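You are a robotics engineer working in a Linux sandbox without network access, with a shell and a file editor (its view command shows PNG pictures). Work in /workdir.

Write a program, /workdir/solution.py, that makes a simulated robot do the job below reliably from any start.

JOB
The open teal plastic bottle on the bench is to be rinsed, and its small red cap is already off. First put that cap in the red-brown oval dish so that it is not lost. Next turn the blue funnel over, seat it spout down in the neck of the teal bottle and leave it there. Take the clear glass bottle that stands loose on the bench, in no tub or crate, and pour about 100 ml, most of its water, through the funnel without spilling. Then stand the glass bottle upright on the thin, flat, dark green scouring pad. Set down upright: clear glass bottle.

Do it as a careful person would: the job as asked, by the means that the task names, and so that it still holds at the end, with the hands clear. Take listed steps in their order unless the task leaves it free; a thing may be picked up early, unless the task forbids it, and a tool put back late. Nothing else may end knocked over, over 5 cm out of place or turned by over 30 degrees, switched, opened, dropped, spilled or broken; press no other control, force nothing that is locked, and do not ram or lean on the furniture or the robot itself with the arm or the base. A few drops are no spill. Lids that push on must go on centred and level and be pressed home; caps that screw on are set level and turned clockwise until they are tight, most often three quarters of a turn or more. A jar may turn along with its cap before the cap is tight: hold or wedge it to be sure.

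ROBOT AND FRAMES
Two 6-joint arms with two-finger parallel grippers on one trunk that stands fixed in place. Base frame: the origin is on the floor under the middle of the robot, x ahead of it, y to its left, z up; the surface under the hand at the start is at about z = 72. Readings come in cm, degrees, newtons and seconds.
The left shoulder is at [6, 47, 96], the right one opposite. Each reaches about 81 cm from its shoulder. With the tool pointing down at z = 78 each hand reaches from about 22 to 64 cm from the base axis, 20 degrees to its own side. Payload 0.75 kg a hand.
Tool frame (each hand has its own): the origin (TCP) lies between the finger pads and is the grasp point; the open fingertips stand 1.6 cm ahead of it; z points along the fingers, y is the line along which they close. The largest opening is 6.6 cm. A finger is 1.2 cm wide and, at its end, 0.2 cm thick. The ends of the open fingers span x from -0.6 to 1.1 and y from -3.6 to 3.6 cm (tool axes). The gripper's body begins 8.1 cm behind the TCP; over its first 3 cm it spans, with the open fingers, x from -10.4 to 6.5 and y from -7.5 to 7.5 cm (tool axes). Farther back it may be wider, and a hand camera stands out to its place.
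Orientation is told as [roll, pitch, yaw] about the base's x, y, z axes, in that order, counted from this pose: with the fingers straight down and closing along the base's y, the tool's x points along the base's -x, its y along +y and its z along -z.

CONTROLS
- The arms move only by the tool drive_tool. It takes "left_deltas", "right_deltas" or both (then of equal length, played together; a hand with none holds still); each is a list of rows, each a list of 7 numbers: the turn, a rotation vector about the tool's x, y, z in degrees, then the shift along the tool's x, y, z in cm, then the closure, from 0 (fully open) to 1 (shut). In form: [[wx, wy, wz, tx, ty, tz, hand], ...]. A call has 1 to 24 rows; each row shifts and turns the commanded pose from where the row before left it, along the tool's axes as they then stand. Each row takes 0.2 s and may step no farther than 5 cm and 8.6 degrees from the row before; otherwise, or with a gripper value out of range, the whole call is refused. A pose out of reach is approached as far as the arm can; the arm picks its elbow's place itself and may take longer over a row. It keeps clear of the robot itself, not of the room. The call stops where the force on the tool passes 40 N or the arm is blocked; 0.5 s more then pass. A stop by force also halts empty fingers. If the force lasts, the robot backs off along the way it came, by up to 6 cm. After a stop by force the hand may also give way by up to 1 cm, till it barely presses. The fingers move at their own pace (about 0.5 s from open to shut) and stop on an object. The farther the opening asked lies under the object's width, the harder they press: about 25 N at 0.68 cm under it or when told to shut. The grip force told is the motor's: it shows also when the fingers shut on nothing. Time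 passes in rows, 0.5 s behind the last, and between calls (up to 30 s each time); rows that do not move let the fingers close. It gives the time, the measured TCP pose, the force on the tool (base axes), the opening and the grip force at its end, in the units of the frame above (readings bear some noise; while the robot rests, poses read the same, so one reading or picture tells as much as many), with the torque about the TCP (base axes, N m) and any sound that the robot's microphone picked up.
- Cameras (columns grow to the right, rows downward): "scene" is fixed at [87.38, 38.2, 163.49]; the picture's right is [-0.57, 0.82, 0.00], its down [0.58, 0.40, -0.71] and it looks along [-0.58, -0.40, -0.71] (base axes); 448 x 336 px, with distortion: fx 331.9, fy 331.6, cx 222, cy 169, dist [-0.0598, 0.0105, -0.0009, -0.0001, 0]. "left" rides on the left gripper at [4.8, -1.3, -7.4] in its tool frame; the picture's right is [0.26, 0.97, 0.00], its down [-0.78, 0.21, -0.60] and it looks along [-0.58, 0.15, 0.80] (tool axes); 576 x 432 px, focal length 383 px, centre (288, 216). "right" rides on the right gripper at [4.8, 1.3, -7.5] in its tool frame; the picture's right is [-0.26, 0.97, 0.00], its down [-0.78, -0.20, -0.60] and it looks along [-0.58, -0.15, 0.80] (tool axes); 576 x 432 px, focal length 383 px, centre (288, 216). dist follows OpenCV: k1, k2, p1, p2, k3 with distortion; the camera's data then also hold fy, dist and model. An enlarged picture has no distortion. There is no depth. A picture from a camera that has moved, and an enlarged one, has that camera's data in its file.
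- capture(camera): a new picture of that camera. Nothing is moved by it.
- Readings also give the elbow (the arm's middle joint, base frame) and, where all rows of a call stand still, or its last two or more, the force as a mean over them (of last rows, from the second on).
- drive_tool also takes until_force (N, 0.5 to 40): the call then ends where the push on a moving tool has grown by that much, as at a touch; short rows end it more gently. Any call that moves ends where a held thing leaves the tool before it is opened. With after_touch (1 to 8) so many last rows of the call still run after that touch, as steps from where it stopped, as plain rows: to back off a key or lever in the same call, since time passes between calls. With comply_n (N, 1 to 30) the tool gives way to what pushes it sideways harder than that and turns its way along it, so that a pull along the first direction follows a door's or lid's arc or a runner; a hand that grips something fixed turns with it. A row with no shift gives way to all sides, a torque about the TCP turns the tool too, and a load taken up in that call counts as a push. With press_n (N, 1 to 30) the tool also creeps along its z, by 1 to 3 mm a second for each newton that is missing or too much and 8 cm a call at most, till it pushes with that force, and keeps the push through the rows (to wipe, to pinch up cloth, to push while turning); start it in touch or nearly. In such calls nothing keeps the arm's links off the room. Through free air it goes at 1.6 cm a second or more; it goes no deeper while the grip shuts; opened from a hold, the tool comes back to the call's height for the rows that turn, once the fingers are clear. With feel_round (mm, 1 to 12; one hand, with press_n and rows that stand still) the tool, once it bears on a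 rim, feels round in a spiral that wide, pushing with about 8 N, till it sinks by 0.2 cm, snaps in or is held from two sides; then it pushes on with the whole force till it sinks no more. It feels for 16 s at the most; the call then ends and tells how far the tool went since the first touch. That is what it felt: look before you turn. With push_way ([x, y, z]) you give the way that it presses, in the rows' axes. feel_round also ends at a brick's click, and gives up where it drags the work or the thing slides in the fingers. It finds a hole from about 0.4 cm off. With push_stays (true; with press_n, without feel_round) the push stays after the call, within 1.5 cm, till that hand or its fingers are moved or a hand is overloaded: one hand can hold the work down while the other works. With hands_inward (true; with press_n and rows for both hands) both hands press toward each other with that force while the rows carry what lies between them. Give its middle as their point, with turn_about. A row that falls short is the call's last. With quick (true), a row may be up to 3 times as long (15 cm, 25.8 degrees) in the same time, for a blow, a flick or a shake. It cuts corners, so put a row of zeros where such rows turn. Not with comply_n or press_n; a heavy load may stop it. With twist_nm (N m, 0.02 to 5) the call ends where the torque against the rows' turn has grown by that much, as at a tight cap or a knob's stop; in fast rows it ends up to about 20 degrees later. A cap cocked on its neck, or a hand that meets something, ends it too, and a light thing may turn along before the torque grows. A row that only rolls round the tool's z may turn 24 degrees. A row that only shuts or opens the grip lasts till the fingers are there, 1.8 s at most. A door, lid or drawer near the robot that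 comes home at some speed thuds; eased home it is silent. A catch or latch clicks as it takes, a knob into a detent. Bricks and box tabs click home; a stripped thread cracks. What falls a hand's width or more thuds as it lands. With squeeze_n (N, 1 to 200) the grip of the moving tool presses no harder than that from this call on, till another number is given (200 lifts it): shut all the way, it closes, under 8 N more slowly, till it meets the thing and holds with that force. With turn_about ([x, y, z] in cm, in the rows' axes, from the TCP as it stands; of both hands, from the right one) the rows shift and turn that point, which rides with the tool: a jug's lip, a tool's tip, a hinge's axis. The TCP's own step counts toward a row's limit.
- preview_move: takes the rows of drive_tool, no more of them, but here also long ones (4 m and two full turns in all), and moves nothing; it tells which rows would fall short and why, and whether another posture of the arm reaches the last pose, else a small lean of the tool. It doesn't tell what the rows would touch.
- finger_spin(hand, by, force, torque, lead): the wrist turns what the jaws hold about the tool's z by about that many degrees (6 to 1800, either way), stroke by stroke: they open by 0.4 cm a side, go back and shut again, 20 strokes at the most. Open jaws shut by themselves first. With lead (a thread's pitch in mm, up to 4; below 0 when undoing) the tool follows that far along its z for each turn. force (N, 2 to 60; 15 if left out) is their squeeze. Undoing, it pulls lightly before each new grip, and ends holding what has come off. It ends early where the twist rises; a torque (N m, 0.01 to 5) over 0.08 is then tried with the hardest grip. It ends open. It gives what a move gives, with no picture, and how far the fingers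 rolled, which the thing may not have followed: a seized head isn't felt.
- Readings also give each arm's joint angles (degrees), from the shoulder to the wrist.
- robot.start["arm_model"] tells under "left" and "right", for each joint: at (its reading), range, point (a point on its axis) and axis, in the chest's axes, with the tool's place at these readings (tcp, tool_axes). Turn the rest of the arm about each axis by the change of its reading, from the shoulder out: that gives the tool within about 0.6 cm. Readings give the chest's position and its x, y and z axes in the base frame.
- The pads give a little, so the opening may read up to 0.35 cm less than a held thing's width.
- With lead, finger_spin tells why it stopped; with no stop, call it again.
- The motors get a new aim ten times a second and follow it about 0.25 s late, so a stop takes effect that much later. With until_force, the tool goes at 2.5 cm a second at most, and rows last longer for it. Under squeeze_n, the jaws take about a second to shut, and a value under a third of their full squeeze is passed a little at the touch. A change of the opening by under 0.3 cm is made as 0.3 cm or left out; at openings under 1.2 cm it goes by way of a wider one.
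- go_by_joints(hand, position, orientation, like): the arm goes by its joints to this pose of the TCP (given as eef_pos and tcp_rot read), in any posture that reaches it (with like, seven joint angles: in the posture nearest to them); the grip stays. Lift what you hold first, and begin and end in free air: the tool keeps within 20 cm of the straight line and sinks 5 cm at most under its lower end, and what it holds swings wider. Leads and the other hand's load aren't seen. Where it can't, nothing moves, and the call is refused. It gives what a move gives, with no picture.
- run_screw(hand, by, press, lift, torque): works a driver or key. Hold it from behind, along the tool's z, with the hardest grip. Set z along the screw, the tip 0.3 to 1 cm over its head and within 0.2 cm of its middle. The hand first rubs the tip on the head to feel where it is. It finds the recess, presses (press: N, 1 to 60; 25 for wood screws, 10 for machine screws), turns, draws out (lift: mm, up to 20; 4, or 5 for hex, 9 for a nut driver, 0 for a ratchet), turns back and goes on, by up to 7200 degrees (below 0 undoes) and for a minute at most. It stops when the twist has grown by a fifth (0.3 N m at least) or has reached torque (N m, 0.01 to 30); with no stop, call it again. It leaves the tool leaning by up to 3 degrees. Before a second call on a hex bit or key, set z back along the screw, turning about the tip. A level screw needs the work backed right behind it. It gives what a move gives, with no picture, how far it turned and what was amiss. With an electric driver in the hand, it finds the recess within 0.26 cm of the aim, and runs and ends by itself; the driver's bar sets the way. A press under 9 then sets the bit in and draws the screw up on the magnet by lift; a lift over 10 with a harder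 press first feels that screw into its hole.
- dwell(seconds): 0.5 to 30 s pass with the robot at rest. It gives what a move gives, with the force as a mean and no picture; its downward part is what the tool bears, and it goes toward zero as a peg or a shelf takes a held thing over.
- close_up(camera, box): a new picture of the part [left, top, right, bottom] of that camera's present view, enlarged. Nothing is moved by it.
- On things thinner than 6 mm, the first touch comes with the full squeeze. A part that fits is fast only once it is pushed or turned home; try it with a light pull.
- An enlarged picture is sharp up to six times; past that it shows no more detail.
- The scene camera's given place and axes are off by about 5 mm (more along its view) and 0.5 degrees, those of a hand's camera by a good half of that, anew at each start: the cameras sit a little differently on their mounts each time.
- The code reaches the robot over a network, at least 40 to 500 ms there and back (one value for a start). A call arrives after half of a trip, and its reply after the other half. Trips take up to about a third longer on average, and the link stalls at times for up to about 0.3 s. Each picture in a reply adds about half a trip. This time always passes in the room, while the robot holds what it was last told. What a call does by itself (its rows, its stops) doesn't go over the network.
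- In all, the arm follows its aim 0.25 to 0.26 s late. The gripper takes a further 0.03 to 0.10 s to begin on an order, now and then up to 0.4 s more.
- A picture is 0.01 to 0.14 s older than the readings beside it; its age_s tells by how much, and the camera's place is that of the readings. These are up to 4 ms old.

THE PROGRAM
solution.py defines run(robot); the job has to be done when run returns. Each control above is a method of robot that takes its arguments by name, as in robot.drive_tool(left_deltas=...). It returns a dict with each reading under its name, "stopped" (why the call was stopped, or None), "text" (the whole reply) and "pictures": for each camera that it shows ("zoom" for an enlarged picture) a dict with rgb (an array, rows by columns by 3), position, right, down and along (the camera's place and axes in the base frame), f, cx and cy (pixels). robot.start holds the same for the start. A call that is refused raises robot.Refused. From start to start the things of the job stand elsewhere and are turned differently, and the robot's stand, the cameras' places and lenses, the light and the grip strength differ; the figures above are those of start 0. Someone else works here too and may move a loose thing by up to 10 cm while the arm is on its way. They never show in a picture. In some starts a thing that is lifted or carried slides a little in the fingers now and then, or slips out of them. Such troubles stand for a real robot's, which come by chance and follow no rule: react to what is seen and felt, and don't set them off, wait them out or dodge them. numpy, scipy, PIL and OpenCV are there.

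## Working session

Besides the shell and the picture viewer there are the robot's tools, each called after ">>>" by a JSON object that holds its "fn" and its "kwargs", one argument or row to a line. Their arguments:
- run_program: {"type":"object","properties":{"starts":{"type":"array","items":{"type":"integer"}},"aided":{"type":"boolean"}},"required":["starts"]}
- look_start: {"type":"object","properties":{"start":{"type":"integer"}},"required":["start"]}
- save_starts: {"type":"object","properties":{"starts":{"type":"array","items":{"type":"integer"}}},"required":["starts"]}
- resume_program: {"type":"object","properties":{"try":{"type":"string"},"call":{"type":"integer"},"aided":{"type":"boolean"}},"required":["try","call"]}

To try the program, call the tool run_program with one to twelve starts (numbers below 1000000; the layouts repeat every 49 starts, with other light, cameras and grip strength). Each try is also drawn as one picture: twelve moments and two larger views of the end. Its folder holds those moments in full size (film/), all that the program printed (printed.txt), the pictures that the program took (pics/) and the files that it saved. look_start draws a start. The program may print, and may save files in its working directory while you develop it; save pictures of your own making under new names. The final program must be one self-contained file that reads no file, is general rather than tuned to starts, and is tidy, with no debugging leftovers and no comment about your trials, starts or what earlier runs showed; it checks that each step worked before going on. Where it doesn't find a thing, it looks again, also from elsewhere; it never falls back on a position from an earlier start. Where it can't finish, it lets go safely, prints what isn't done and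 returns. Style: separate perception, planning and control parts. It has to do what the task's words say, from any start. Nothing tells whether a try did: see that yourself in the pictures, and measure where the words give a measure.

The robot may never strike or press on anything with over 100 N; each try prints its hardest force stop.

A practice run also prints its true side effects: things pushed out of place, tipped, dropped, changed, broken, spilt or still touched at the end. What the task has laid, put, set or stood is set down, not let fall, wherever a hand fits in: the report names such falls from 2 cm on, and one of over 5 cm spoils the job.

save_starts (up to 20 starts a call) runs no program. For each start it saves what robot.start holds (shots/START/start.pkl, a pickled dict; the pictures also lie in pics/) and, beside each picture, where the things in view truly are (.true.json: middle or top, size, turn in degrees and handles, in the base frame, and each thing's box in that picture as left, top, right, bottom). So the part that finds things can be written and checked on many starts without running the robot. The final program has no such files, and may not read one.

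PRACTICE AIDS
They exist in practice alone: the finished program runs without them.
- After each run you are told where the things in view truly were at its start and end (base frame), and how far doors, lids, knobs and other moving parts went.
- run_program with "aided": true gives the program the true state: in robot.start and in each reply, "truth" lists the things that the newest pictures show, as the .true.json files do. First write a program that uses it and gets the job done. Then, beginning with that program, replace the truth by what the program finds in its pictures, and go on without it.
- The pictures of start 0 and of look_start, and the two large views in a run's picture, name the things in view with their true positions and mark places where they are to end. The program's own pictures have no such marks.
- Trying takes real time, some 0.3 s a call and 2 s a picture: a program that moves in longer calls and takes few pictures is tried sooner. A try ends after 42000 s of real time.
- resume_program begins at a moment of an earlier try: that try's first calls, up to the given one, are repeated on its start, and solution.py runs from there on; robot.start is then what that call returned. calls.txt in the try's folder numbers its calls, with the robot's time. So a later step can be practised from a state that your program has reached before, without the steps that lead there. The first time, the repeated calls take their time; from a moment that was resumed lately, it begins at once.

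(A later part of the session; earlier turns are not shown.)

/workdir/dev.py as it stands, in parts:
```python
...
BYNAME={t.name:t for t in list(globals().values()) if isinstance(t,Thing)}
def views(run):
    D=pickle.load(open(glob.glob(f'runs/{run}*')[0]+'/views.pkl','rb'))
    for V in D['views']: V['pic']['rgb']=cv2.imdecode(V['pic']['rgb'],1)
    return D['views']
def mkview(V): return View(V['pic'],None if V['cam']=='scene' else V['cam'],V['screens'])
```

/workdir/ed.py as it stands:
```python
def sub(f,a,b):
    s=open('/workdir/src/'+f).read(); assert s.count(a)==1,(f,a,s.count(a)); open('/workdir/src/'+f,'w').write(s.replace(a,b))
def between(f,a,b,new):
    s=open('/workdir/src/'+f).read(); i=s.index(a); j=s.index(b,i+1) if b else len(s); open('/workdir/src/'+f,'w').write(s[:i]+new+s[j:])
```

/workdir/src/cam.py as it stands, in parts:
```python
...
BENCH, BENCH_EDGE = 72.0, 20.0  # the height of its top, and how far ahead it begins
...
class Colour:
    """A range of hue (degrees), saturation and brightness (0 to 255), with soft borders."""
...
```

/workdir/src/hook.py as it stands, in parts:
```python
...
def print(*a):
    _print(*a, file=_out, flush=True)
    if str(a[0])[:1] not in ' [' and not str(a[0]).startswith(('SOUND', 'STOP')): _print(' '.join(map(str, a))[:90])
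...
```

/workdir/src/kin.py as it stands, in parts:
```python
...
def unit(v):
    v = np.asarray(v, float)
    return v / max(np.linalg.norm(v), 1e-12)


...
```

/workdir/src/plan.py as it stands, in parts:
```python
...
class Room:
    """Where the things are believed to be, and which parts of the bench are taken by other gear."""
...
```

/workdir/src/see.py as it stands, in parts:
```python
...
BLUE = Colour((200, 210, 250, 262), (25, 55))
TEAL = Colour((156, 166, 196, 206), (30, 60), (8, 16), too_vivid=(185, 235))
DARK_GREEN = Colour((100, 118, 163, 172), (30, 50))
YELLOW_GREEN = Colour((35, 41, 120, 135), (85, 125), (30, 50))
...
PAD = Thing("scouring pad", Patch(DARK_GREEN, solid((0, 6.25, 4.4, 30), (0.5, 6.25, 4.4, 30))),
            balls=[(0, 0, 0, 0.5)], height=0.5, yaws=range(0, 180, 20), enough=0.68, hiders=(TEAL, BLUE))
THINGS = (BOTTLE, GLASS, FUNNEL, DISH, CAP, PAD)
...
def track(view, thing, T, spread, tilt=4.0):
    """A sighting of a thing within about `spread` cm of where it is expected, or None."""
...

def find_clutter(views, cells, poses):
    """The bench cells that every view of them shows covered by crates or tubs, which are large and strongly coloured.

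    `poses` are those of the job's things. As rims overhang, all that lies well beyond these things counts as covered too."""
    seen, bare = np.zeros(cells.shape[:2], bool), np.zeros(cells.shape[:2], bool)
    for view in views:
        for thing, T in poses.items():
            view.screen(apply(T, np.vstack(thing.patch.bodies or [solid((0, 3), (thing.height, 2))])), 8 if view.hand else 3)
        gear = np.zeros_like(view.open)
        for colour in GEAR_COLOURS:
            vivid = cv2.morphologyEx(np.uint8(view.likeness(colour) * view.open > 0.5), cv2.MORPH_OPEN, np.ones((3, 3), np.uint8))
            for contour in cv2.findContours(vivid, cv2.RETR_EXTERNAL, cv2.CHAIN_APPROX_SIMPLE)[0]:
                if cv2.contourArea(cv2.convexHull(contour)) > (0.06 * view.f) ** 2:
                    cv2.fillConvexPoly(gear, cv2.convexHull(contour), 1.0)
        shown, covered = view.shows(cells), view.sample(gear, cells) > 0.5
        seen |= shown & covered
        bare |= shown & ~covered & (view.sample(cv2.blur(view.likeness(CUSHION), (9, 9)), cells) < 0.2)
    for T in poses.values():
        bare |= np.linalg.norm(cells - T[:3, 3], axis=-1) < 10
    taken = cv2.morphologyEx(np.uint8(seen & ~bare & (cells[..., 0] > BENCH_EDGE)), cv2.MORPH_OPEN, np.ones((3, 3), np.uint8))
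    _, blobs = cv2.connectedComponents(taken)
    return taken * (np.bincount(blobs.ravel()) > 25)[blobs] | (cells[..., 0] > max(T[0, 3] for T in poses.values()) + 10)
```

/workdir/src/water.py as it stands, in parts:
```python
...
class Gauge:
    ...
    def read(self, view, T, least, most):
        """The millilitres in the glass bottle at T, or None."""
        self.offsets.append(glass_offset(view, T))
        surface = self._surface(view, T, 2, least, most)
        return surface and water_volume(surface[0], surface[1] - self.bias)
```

View /workdir/tmp/a.png

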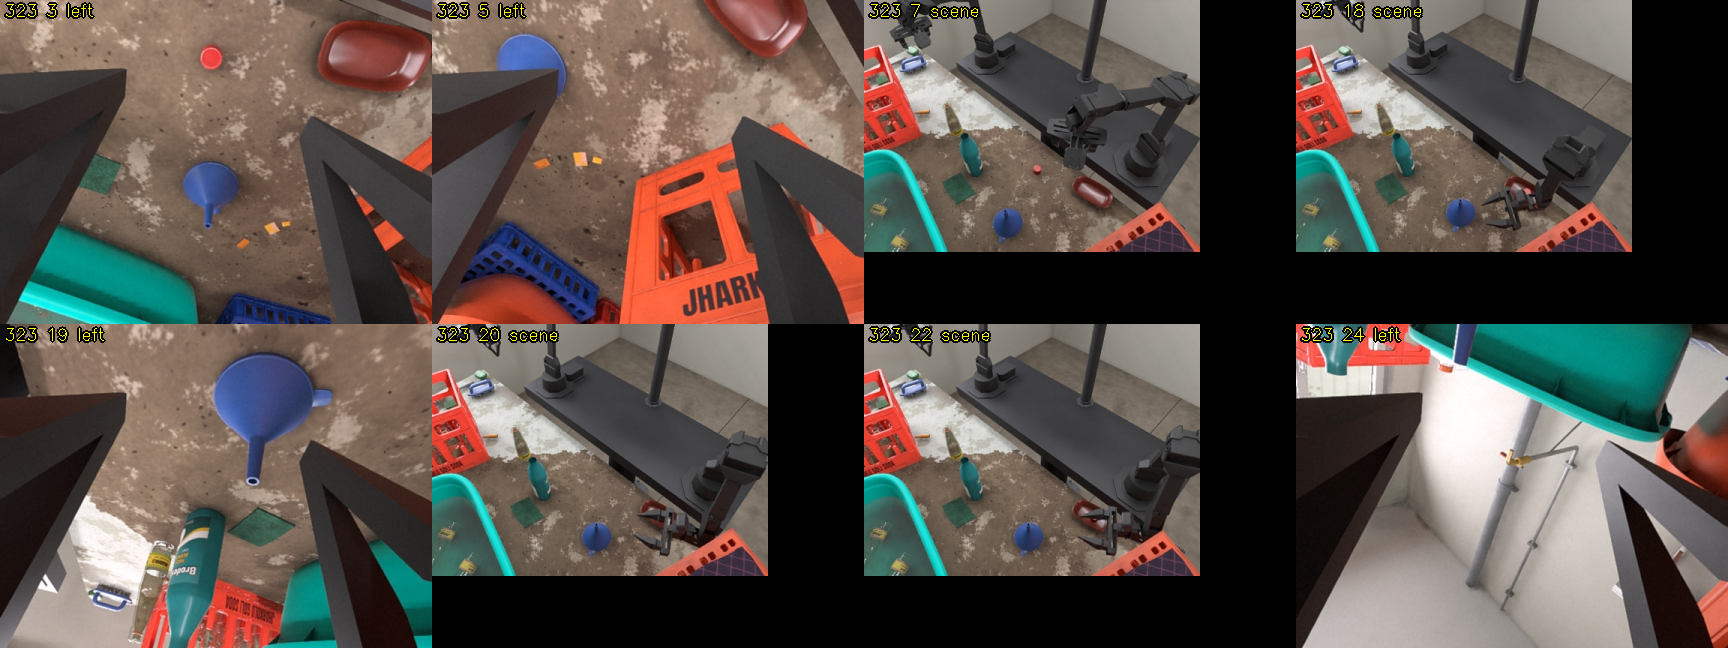

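View /workdir/tmp/b.png

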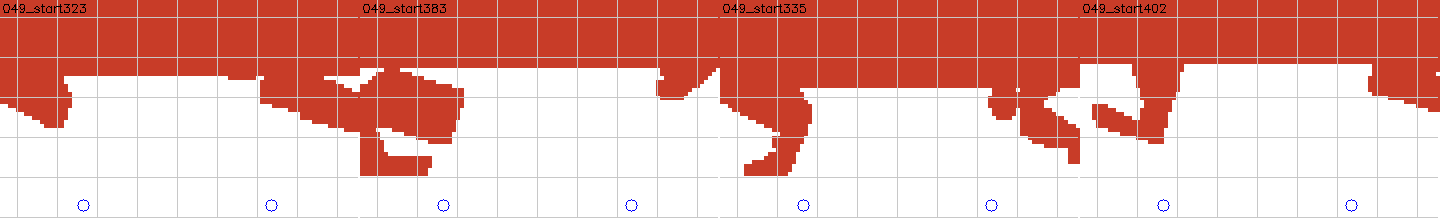

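```bash
cd /workdir && cat > t_map3.py <<'E'
from dev import *
src=open('src/see.py').read()
i=src.index('def find_clutter'); code=src[i:]
old="""    return taken * (np.bincount(blobs.ravel()) > 25)[blobs] | (cells[..., 0] > max(T[0, 3] for T in poses.values()) + 10)"""
new="""    taken = taken * (np.bincount(blobs.ravel()) > 25)[blobs]
    first = taken.copy()
    for _ in range(N):
        taken = taken | cv2.dilate(taken, np.ones((3, 3), np.uint8)) & ~bare & (cells[..., 0] > BENCH_EDGE)
    return first, taken, bare, (cells[..., 0] > max(T[0, 3] for T in poses.values()) + 10)"""
assert old in code
exec(code.replace(old,new)); N=int(sys.argv[1])
tiles=[]
for run in sorted(glob.glob(sys.argv[2])):
    name=run[5:]; Vs=views(name); poses={}
    n=next((i for i,V in enumerate(Vs) if i>7 and V['call']>Vs[7]['call']+2*(i-7)),8)
    n=8
    for V in Vs[3:14]:
        for f,nm,T,sup,E in V['seen']:
            if f=='spot' and T is not None and (BYNAME[nm] not in poses or V['cam']=='scene'): poses[BYNAME[nm]]=T
    a,b,bare,far=find_clutter([mkview(V) for V in Vs[3:8]],Room.CELLS,poses)
    im=np.full(a.shape+(3,),255,np.uint8); im[~bare]=(215,215,215); im[far]=(170,170,170); im[b>0]=(250,200,60); im[a>0]=(200,60,40); im=cv2.resize(im,None,fx=4,fy=4,interpolation=0)
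    px=lambda x,y:(int((y+90)*2+2),int(x*2+2))
    for t,T in poses.items(): cv2.circle(im,px(*T[:2,3]),4,(0,0,0),-1)
    for poly in ([(6.5,91.9),(-17.2,100),(-27.4,66.6),(-3.7,58.5)],[(-5,-35.5),(-14,-75),(20,-80),(25,-41)]):
        if PAD in poses: cv2.polylines(im,[np.array([px(*(p+poses[PAD][:2,3])) for p in np.array(poly)])],True,(0,0,0))
    for y in (47,-47): cv2.circle(im,px(6,y),6,(0,0,255),1)
    im=np.ascontiguousarray(im[::-1,::-1]); cv2.putText(im,name,(2,12),0,0.4,(0,0,0)); im[:,:2]=0; im[:2]=0; tiles.append(im)
while len(tiles)%5: tiles.append(0*tiles[0])
cv2.imwrite('tmp/a.png',np.vstack([np.hstack(tiles[i:i+5]) for i in range(0,len(tiles),5)])[...,::-1])
E
python t_map3.py 7 'runs/04[789]_*'
```

```text
(no output)
```

View /workdir/tmp/a.png

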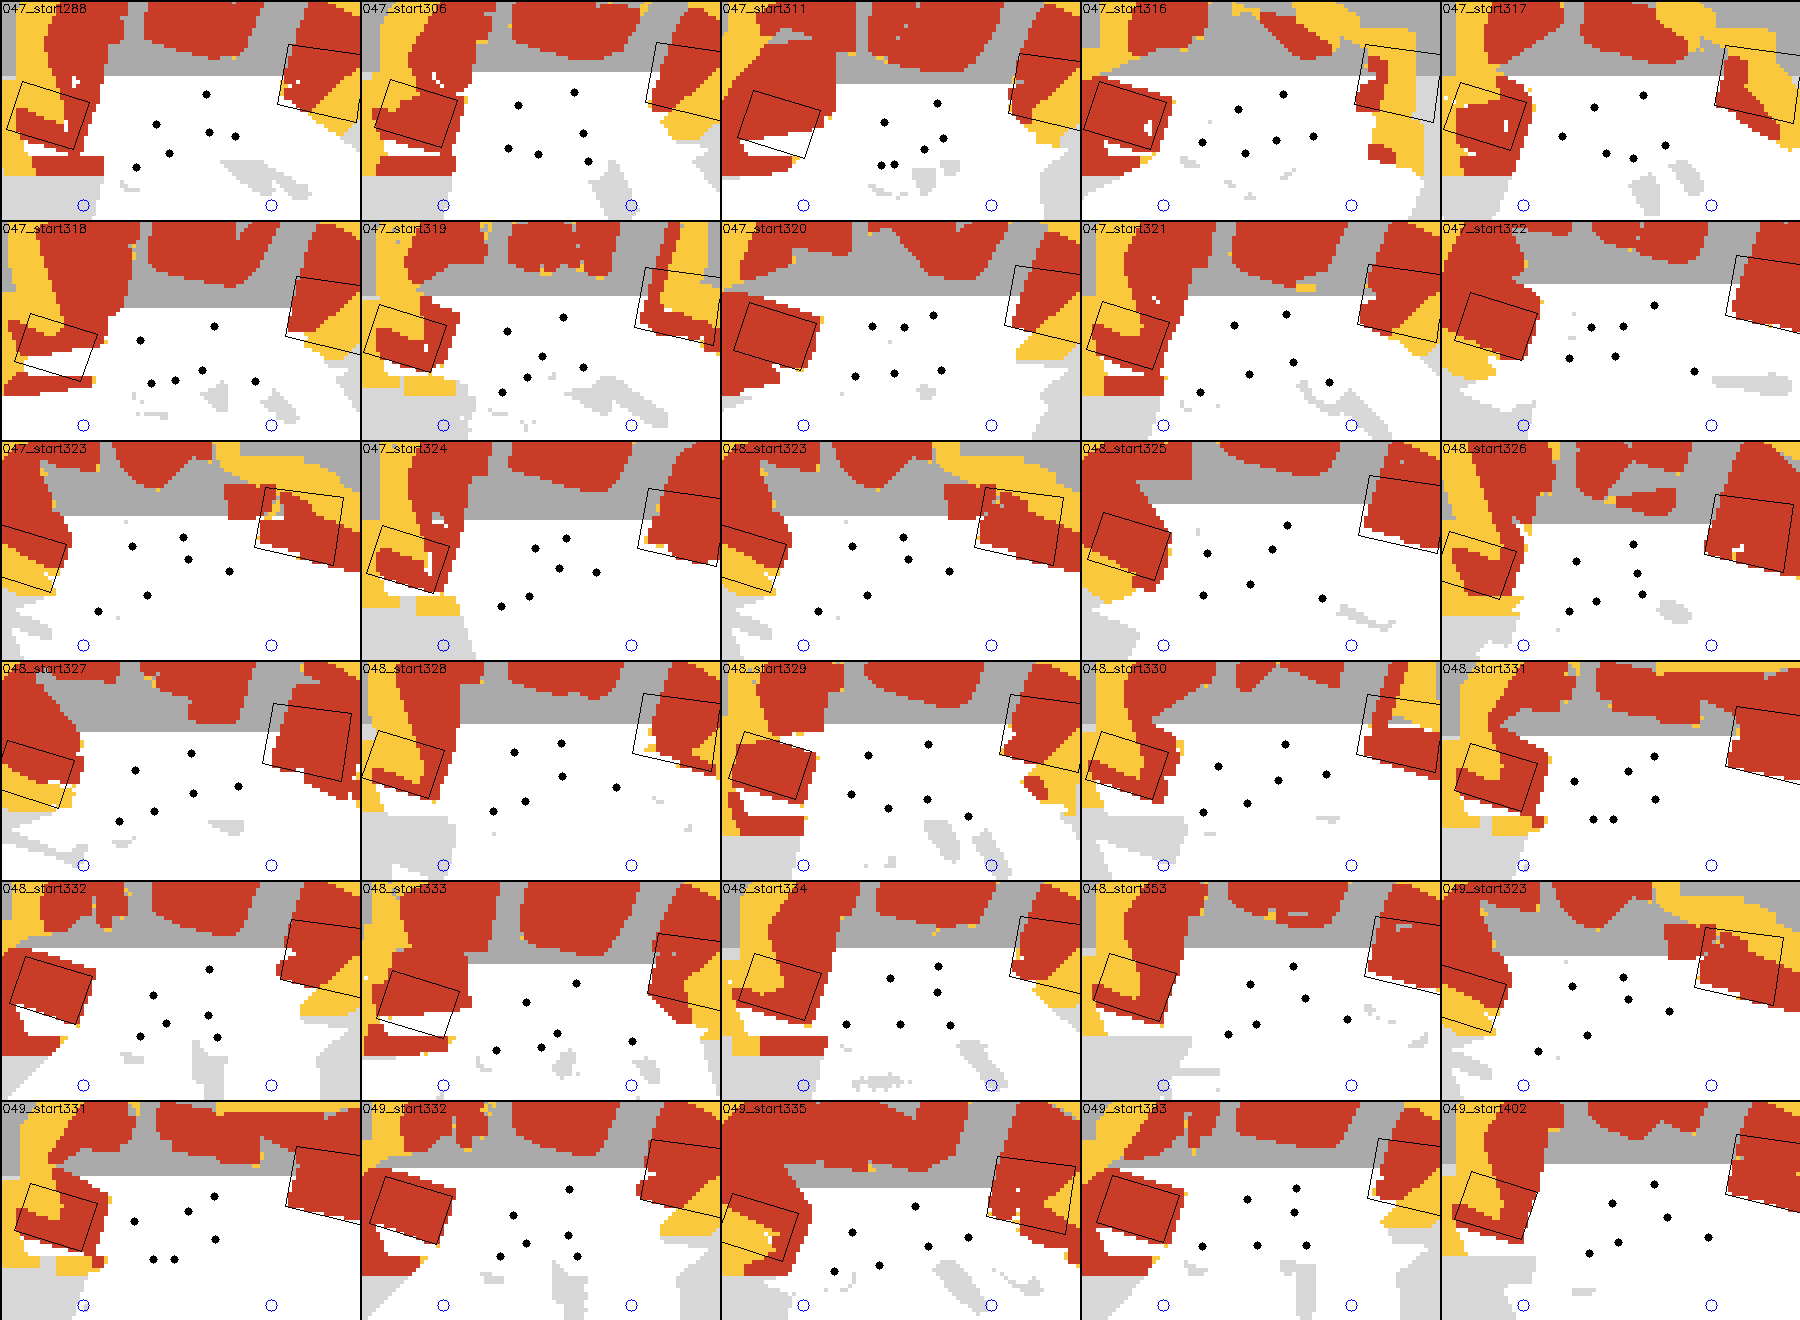

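```bash
cd /workdir && cat > tmp/e13.py <<'E'
from ed import *
sub('see.py','''DARK_GREEN =''','''ANY_TEAL = Colour((156, 166, 196, 206), (30, 60), (8, 16))
DARK_GREEN =''')
sub('see.py','hiders=(TEAL, BLUE)','hiders=(ANY_TEAL, BLUE)')
sub('see.py','''    `poses` are those of the job's things. As rims overhang, all that lies well beyond these things counts as covered too."""''',
'''    `poses` are those of the job's things. As rims overhang, all that lies well beyond these things counts as covered too,
    and so do cells that no view shows if they lie near covered ones."""''')
sub('see.py','''    taken = cv2.morphologyEx(np.uint8(seen & ~bare & (cells[..., 0] > BENCH_EDGE)), cv2.MORPH_OPEN, np.ones((3, 3), np.uint8))
    _, blobs = cv2.connectedComponents(taken)
    return taken * (np.bincount(blobs.ravel()) > 25)[blobs] | (cells[..., 0] > max(T[0, 3] for T in poses.values()) + 10)''',
'''    bare |= cells[..., 0] <= BENCH_EDGE
    taken = cv2.morphologyEx(np.uint8(seen & ~bare), cv2.MORPH_OPEN, np.ones((3, 3), np.uint8))
    _, blobs = cv2.connectedComponents(taken)
    taken = taken * (np.bincount(blobs.ravel()) > 25)[blobs]
    for _ in range(6):
        taken = cv2.dilate(taken, np.ones((3, 3), np.uint8)) & ~bare
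    return taken | (cells[..., 0] > max(T[0, 3] for T in poses.values()) + 10)''')
E
PYTHONPATH=. python tmp/e13.py; cat > t_padocc2.py <<'E'
from dev import *
rows=[]
for run in sorted(glob.glob('runs/04[5-9]_*')):
    name=run[5:]
    try: Vs=views(name)
    except Exception as e: continue
    ref=None; out=[]
    tr=[(i,V,E) for i,V in enumerate(Vs) for f,n,T,sup,E in V['seen'] if f=='track' and n=='scouring pad' and V['cam']=='scene']
    sp=[(i,T) for i,V in enumerate(Vs) for f,n,T,sup,E in V['seen'] if f=='spot' and n=='scouring pad' and V['cam']=='scene' and T is not None]
    first=None
    for i,V,E in tr:
        v=mkview(V); b=track(v,PAD,E,4.5,tilt=6.0)
        if b is None: out.append('None'); continue
        r=unit(b.T[:3,3]-v.eye); p=v.eye+r*(72.1-v.eye[2])/r[2]
        ref=[T for k,T in sp if k<i]; ref=ref[-1][:3,3] if ref else first
        if first is None: first=p
        e=np.linalg.norm((p-ref)[:2]) if ref is not None else -1
        out.append(f'{b.support:.2f}/{b.in_view:.2f}/{e:.1f}'+('!!' if e>1.2 else ''))
    print(name,'S' if sp else '-',*out,flush=True)
E
time python t_padocc2.py
```

```text
045_start294 S 0.93/1.00/0.3 0.70/1.00/0.2 0.62/1.00/0.2
045_start295 S 0.86/1.00/0.1 0.71/1.00/0.0 0.74/1.00/0.0
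045_start296 S 0.97/0.62/1.3!! 0.57/0.63/1.2 0.63/0.63/1.2!!
045_start297 S None 0.90/1.00/0.1 0.64/1.00/0.1 0.68/1.00/0.1
045_start298 S 0.93/0.66/0.7 0.70/0.66/0.8 0.59/0.65/1.0
045_start299 S 0.90/0.82/0.2 0.79/0.82/0.1 0.77/0.82/0.1
045_start300 S 0.97/0.64/1.1 0.62/0.64/0.9 0.64/0.64/0.9
045_start301 S None None None None None None None None None None None None None None None None None None None None None None None None None None None None None None None None None None None None None None None None None None None
045_start302 S 0.93/1.00/0.3 0.68/1.00/0.3 0.68/1.00/0.3
045_start303 S 0.88/0.70/0.1 0.65/0.74/0.1 0.59/0.70/0.0
045_start304 S 0.87/1.00/0.1 0.57/1.00/0.1 0.66/1.00/0.1
045_start305 S 0.93/1.00/0.2 0.63/1.00/0.1 0.64/1.00/0.1
046_start294 S 0.93/1.00/0.3 0.68/1.00/0.2 0.66/1.00/0.2
046_start301 S 0.93/1.00/0.1 0.72/1.00/0.1 0.76/1.00/0.1
046_start306 - 1.00/0.49/-1.0 0.59/0.49/0.3 0.59/0.50/0.3
046_start307 - 0.99/0.51/-1.0 0.70/0.46/1.3!! None
046_start308 S 0.90/1.00/0.0 0.65/1.00/0.0 0.67/1.00/0.0
046_start309 S 0.91/1.00/0.2 0.66/1.00/0.2 0.68/1.00/0.2
046_start310 S 0.86/1.00/0.2 0.75/1.00/0.3 0.71/1.00/0.2
046_start311 S 0.96/1.00/0.2 0.62/1.00/0.2 0.68/1.00/0.2 0.69/1.00/0.2
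046_start312 - 1.00/0.51/-1.0 0.52/0.51/0.2 0.68/0.51/0.0
046_start313 S 0.90/1.00/0.2 0.62/1.00/0.2 0.66/1.00/0.2
046_start314 S 0.91/1.00/0.1 0.64/1.00/0.2 0.66/1.00/0.2
046_start315 S 0.89/1.00/0.1 0.68/1.00/0.1 0.65/1.00/0.1
047_start288 S 0.90/1.00/0.3 0.68/1.00/0.3 0.66/1.00/0.3
047_start306 - 1.00/0.49/-1.0 0.59/0.49/0.1 0.59/0.50/0.3
047_start311 S 0.94/1.00/0.2 0.62/1.00/0.2 0.71/1.00/0.2
047_start316 S 0.94/0.64/0.1 None 0.58/0.63/0.4
047_start317 S 0.91/1.00/0.1 0.64/1.00/0.1 0.66/1.00/0.1
047_start318 S 0.92/1.00/0.1 0.59/1.00/0.1 0.64/1.00/0.1
047_start319 S 0.94/1.00/0.3 0.72/1.00/0.2 0.64/1.00/0.2
047_start320 S 0.90/1.00/0.1 0.61/1.00/0.1 0.67/1.00/0.1
047_start321 S 0.91/1.00/0.2 0.66/1.00/0.2 0.64/1.00/0.2
047_start322 S 0.92/0.79/0.2 0.67/0.78/0.3 0.56/0.81/0.1
047_start323 S
047_start324 S 0.50/0.73/6.5!! None None
048_start323 S 0.72/1.00/0.6 0.52/1.00/0.1 0.88/1.00/0.7 0.69/1.00/0.7 0.64/1.00/0.3 0.57/1.00/0.4 0.90/0.93/5.1!!
048_start325 S 0.85/1.00/0.2 0.71/1.00/0.2 0.71/1.00/0.2
048_start326 S 0.89/1.00/0.1 0.71/1.00/0.0 0.72/1.00/0.0
048_start327 S 0.86/1.00/0.1 0.67/1.00/0.0 0.63/1.00/0.0
048_start328 S 0.87/1.00/0.0 0.71/1.00/0.0 0.66/1.00/0.0
048_start329 - 0.98/0.56/-1.0 0.64/0.56/0.1 0.66/0.55/0.1
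048_start330 S 0.88/1.00/0.1 0.68/1.00/0.2 0.67/1.00/0.2
048_start331 S 0.88/0.70/0.1 0.87/0.69/0.0 0.87/0.69/0.1 0.83/0.69/0.1 0.80/0.69/0.1 0.55/0.71/0.1 0.58/0.71/0.2
048_start332 - 1.00/0.56/-1.0 0.69/0.56/0.1 0.69/0.55/0.1
048_start333 S 0.85/0.93/0.3 0.51/1.00/0.5 0.59/1.00/0.4
048_start334 S 0.90/1.00/0.3 0.66/1.00/0.3 0.71/1.00/0.3
048_start353 S 0.87/1.00/0.1 0.75/1.00/0.2 0.73/1.00/0.1
049_start323 S 0.88/1.00/0.1 0.72/1.00/0.1 0.95/1.00/0.2 0.78/1.00/0.2 0.96/1.00/1.1 0.77/1.00/1.1 0.78/1.00/1.1
049_start331 S 0.84/0.69/0.1 0.57/0.71/0.1 0.58/0.71/0.1
049_start332 - 1.00/0.56/-1.0 0.54/0.49/1.5!! 0.70/0.56/0.1
049_start335 S 0.89/0.83/0.4 0.61/0.83/0.4 0.59/0.85/0.4
049_start383 - 0.97/0.49/-1.0 0.66/0.44/0.6 0.57/0.48/0.2
049_start402 S 0.90/1.00/0.1 0.71/1.00/0.1 0.79/1.00/0.1
real	0m34.051s
user	0m31.960s
sys	0m0.702s
```

```bash
cd /workdir && ls && wc -l src/*.py
```

```text
__pycache__
build.sh
calib.py
dev.py
ed.py
exp.sh
films.py
g_new.py
mklay.py
multi.py
old
pics
reh.sh
rehearse.py
runs
sheet.py
shots
show.py
showlog.py
sim.py
solution.py
src
start0
t1.py
t2.py
t3.py
t_311.py
t_323.py
t_cap.py
t_cap2.py
t_cap3.py
t_clut.py
t_end.py
t_fall.py
t_force.py
t_force2.py
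t_force3.py
t_g.py
t_g10.py
t_g11.py
t_g12.py
t_g2.py
t_g3.py
t_g4.py
t_g5.py
t_g6.py
t_g7.py
t_g8.py
t_g9.py
t_gap.py
t_gdata.py
t_hand.py
t_hold.py
t_ins.py
t_lab.py
t_lean.py
t_map.py
t_map2.py
t_map3.py
t_neck.py
t_off.py
t_off2.py
t_padocc.py
t_padocc2.py
t_pour.py
t_pour2.py
t_r10.py
t_reach.py
t_ring.py
t_rounds.py
t_sc.py
t_scene.py
t_slide.py
t_slide2.py
t_slide3.py
t_slide4.py
t_tight.py
t_tight2.py
t_track.py
t_truth.py
t_up.py
t_v0.py
t_water.py
t_wide.py
tmp
   143 src/arm.py
    85 src/cam.py
    32 src/e1.py
    22 src/e2.py
    32 src/e3.py
    54 src/e4.py
    14 src/e5.py
    13 src/e6.py
    18 src/e7.py
    21 src/e8.py
    23 src/e9.py
    31 src/exp2.py
    61 src/exp_common.py
    71 src/fit0.py
    29 src/g1.py
   106 src/hook.py
   423 src/job.py
   113 src/kin.py
   172 src/look.py
   331 src/plan.py
   351 src/see.py
    70 src/water.py
    94 src/ways.py
    24 src/x1.py
  2333 total
```

```bash
cd /workdir && cat src/arm.py
```

```text
# ========================================================================================================================
# Control
# ========================================================================================================================

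class Stopped(Exception):
    """An arm's move was cut short."""

    def __init__(self, arm, why):
        super().__init__(why)
        self.arm = arm


class FellShort(Stopped):
    """The arm could not take a pose on its way."""


class Dropped(Stopped):
    """The thing in the hand is gone."""


class Arm:
    """One arm: follows paths by rows, and trims out the sag and stiction that its readings show."""

    PLAY = np.array([0.12, 0.8, 0.35, 0.1, 0.2, 0.1])  # degrees by which friction holds a joint off its aim
    OPENING = 6.6

    def __init__(self, robot, side):
        self.robot, self.side = robot, side
        self.kin = Kinematics(robot.start["arm_model"][side], np.array(robot.start["chest position"]))
        self._read(robot.start)
        self.mount = inverse(self.pose) @ View(robot.start["pictures"][side]).frame
        self.command, self.closure = self.pose.copy(), 0.0
        self.sag = np.zeros(6)  # degrees by which the joints lie off their aims, friction aside
        self.load, self.hold = None, None  # the thing in the hand, and its pose in the tool's frame
        self.width = 0.0  # the gap of the fingers on that thing
        self.ahead = []  # postures that it is planned to take

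    @property
    def grip_height(self):
        """How far above its foot the load is held."""
        return inverse(self.hold)[2, 3]

    def _read(self, reply):
        self.pose = pose_from_reading(reply[self.side + "_eef_pos"], reply[self.side + "_tcp_rot"])
        self.q = np.array(reply[self.side + "_joint angles"])[Kinematics.JOINTS]
        self.gap = reply[self.side + "_finger_gap"]
        self.time = reply["time"]

    def _aim(self):
        """The joint angles that the present command stands for."""
        q = self.kin.nearest(self.command, self.q, margin=-20.0)
        return self.q if q is None or np.abs(q - self.q).max() > 12 else q

    def _drive(self, poses, closures=None, **options):
        """Send one row for each pose, and raise Stopped if the arm does not get through them."""
        rows, before = [], self.command
        for k, T in enumerate(poses):
            step, before = inverse(before) @ T, T
            closure = self.closure if closures is None else closures[k]
            rows.append([float(a) for a in (*rotvec(step[:3, :3]), *step[:3, 3], closure)])
        for k in range(0, len(rows), 24):
            reply = self.robot.drive_tool(**{self.side + "_deltas": rows[k:k + 24]}, **options)
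            self._read(reply)
            last = min(k + 24, len(rows)) - 1
            self.command, self.closure = poses[last], rows[last][6]
            short = "out of reach" in reply["text"]
            if reply["stopped"] or short:
                self.command = self.kin.forward(self.q - short * self.sag)
            if self.load and self.closure == 1.0 and self.gap < 0.5 * self.width:
                raise Dropped(self, f"the {self.load.name} slipped out of the hand")
            if reply["stopped"]:
                raise Stopped(self, reply["stopped"])
            if short:
                raise FellShort(self, "a pose was out of reach")
        lag = self.q - self._aim()
        self.sag = np.clip(self.sag, lag - self.PLAY, lag + self.PLAY)

    def follow(self, path, speed=3.0, **options):
        """Run through joint waypoints, at most `speed` cm a row, with a soft start and end."""
        corners = np.vstack([self._aim(), path])
        fine = np.vstack([np.linspace(a, b, 2 + int(np.abs(b - a).max() / 0.5)) for a, b in zip(corners, corners[1:])])
        _, _, tcp, R = self.kin.frames(fine)
        shift = np.linalg.norm(np.diff(tcp, axis=0), axis=1)
        twist = np.degrees(np.linalg.norm(np.diff(R, axis=0), axis=(1, 2)) / np.sqrt(2))
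        joint = np.abs(np.diff(fine, axis=0)).max(axis=1)
        run = np.r_[0, np.cumsum(np.maximum(np.maximum(shift, twist / 2.2), joint / 2.5) / speed + 1e-9)]
        count = int(np.ceil(run[-1]))
        pace = np.ones(count) if count < 3 else np.r_[0.3, 0.7, np.ones(count - 2), 0.7, 0.3]
        marks = np.cumsum(pace) / pace.sum() * run[-1]
        joints = np.stack([np.interp(marks, run, column) for column in fine.T], -1)
        first, *others = (self.kin.forward(q) for q in joints)
        self._drive(straight(self.command, first, 2.8) + others, **options)

    def _step(self, poses, speed, rise=True, **options):
        """Run through poses with each joint led by its friction. Without `rise`, the shoulder is not asked to lift."""
        path, q = [], self.q
        for T in poses:
            goal = self.kin.nearest(T, q, margin=0.0)
            if goal is None or np.abs(goal - q).max() > 60:
                raise FellShort(self, "a pose is out of reach")
            goal[1] = goal[1] if rise else max(goal[1], q[1])
            need, q = goal - q, goal
            lead = np.where(np.abs(need) > 0.12, np.sign(need) * self.PLAY - self.sag, self._aim() - self.q)
            path.append(goal + np.clip(lead, -4, 4))
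        was = self.q
        self.follow(path, speed, **options)
        went = self.q - was
        self.sag = np.where(went * np.sign(need) > 0.25, self.q - self._aim() + np.sign(went) * self.PLAY, self.sag)

    def glide(self, T, speed=1.5, within=0.2, stride=3.0, **options):
        """Go straight to T, by the readings and not just by the command."""
        poses = straight(self.pose, T, stride / 2)
        for k in range(0, len(poses), 2):
            self._step(poses[k:k + 2], speed, **options)
        for _ in range(4):
            shift, twist = distance(self.pose, T)
            if shift < within and twist < 7 * within:
                break
            self._step([T], speed, **options)

    def shift(self, by, speed=1.5, within=1.0, **options):
        self.glide(shifted(self.pose, by), speed, within, **options)

    def sink(self, T, **options):
        """Go down to T in short steps, and ease off where the tool is held up; returns the height that is left.

        It goes by the tool's progress, because friction in the joints feigns a touch in the force."""
        heights, sags = [np.inf, np.inf, self.pose[2, 3] - T[2, 3]], []
        while 0.3 < heights[-1] < heights[-3] - 0.25:
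            sags.append(self.sag)
            self._step([shifted(T, max(heights[-1] - 0.8, 0) * UP)], 0.5, **options)
            heights.append(self.pose[2, 3] - T[2, 3])
        if heights[-1] > 0.3:
            self.sag = sags[-2]
            self.follow([self.q - self.sag], 0.5)
        return heights[-1]

    def set_opening(self, *widths, **options):
        closures = [float(np.clip(1 - width / self.OPENING, 0, 1)) for width in widths]
        self._drive([self.command] * len(widths), closures, **options)

    def wait(self, seconds):
        self._drive([self.command] * max(1, round(seconds / 0.2)))
```

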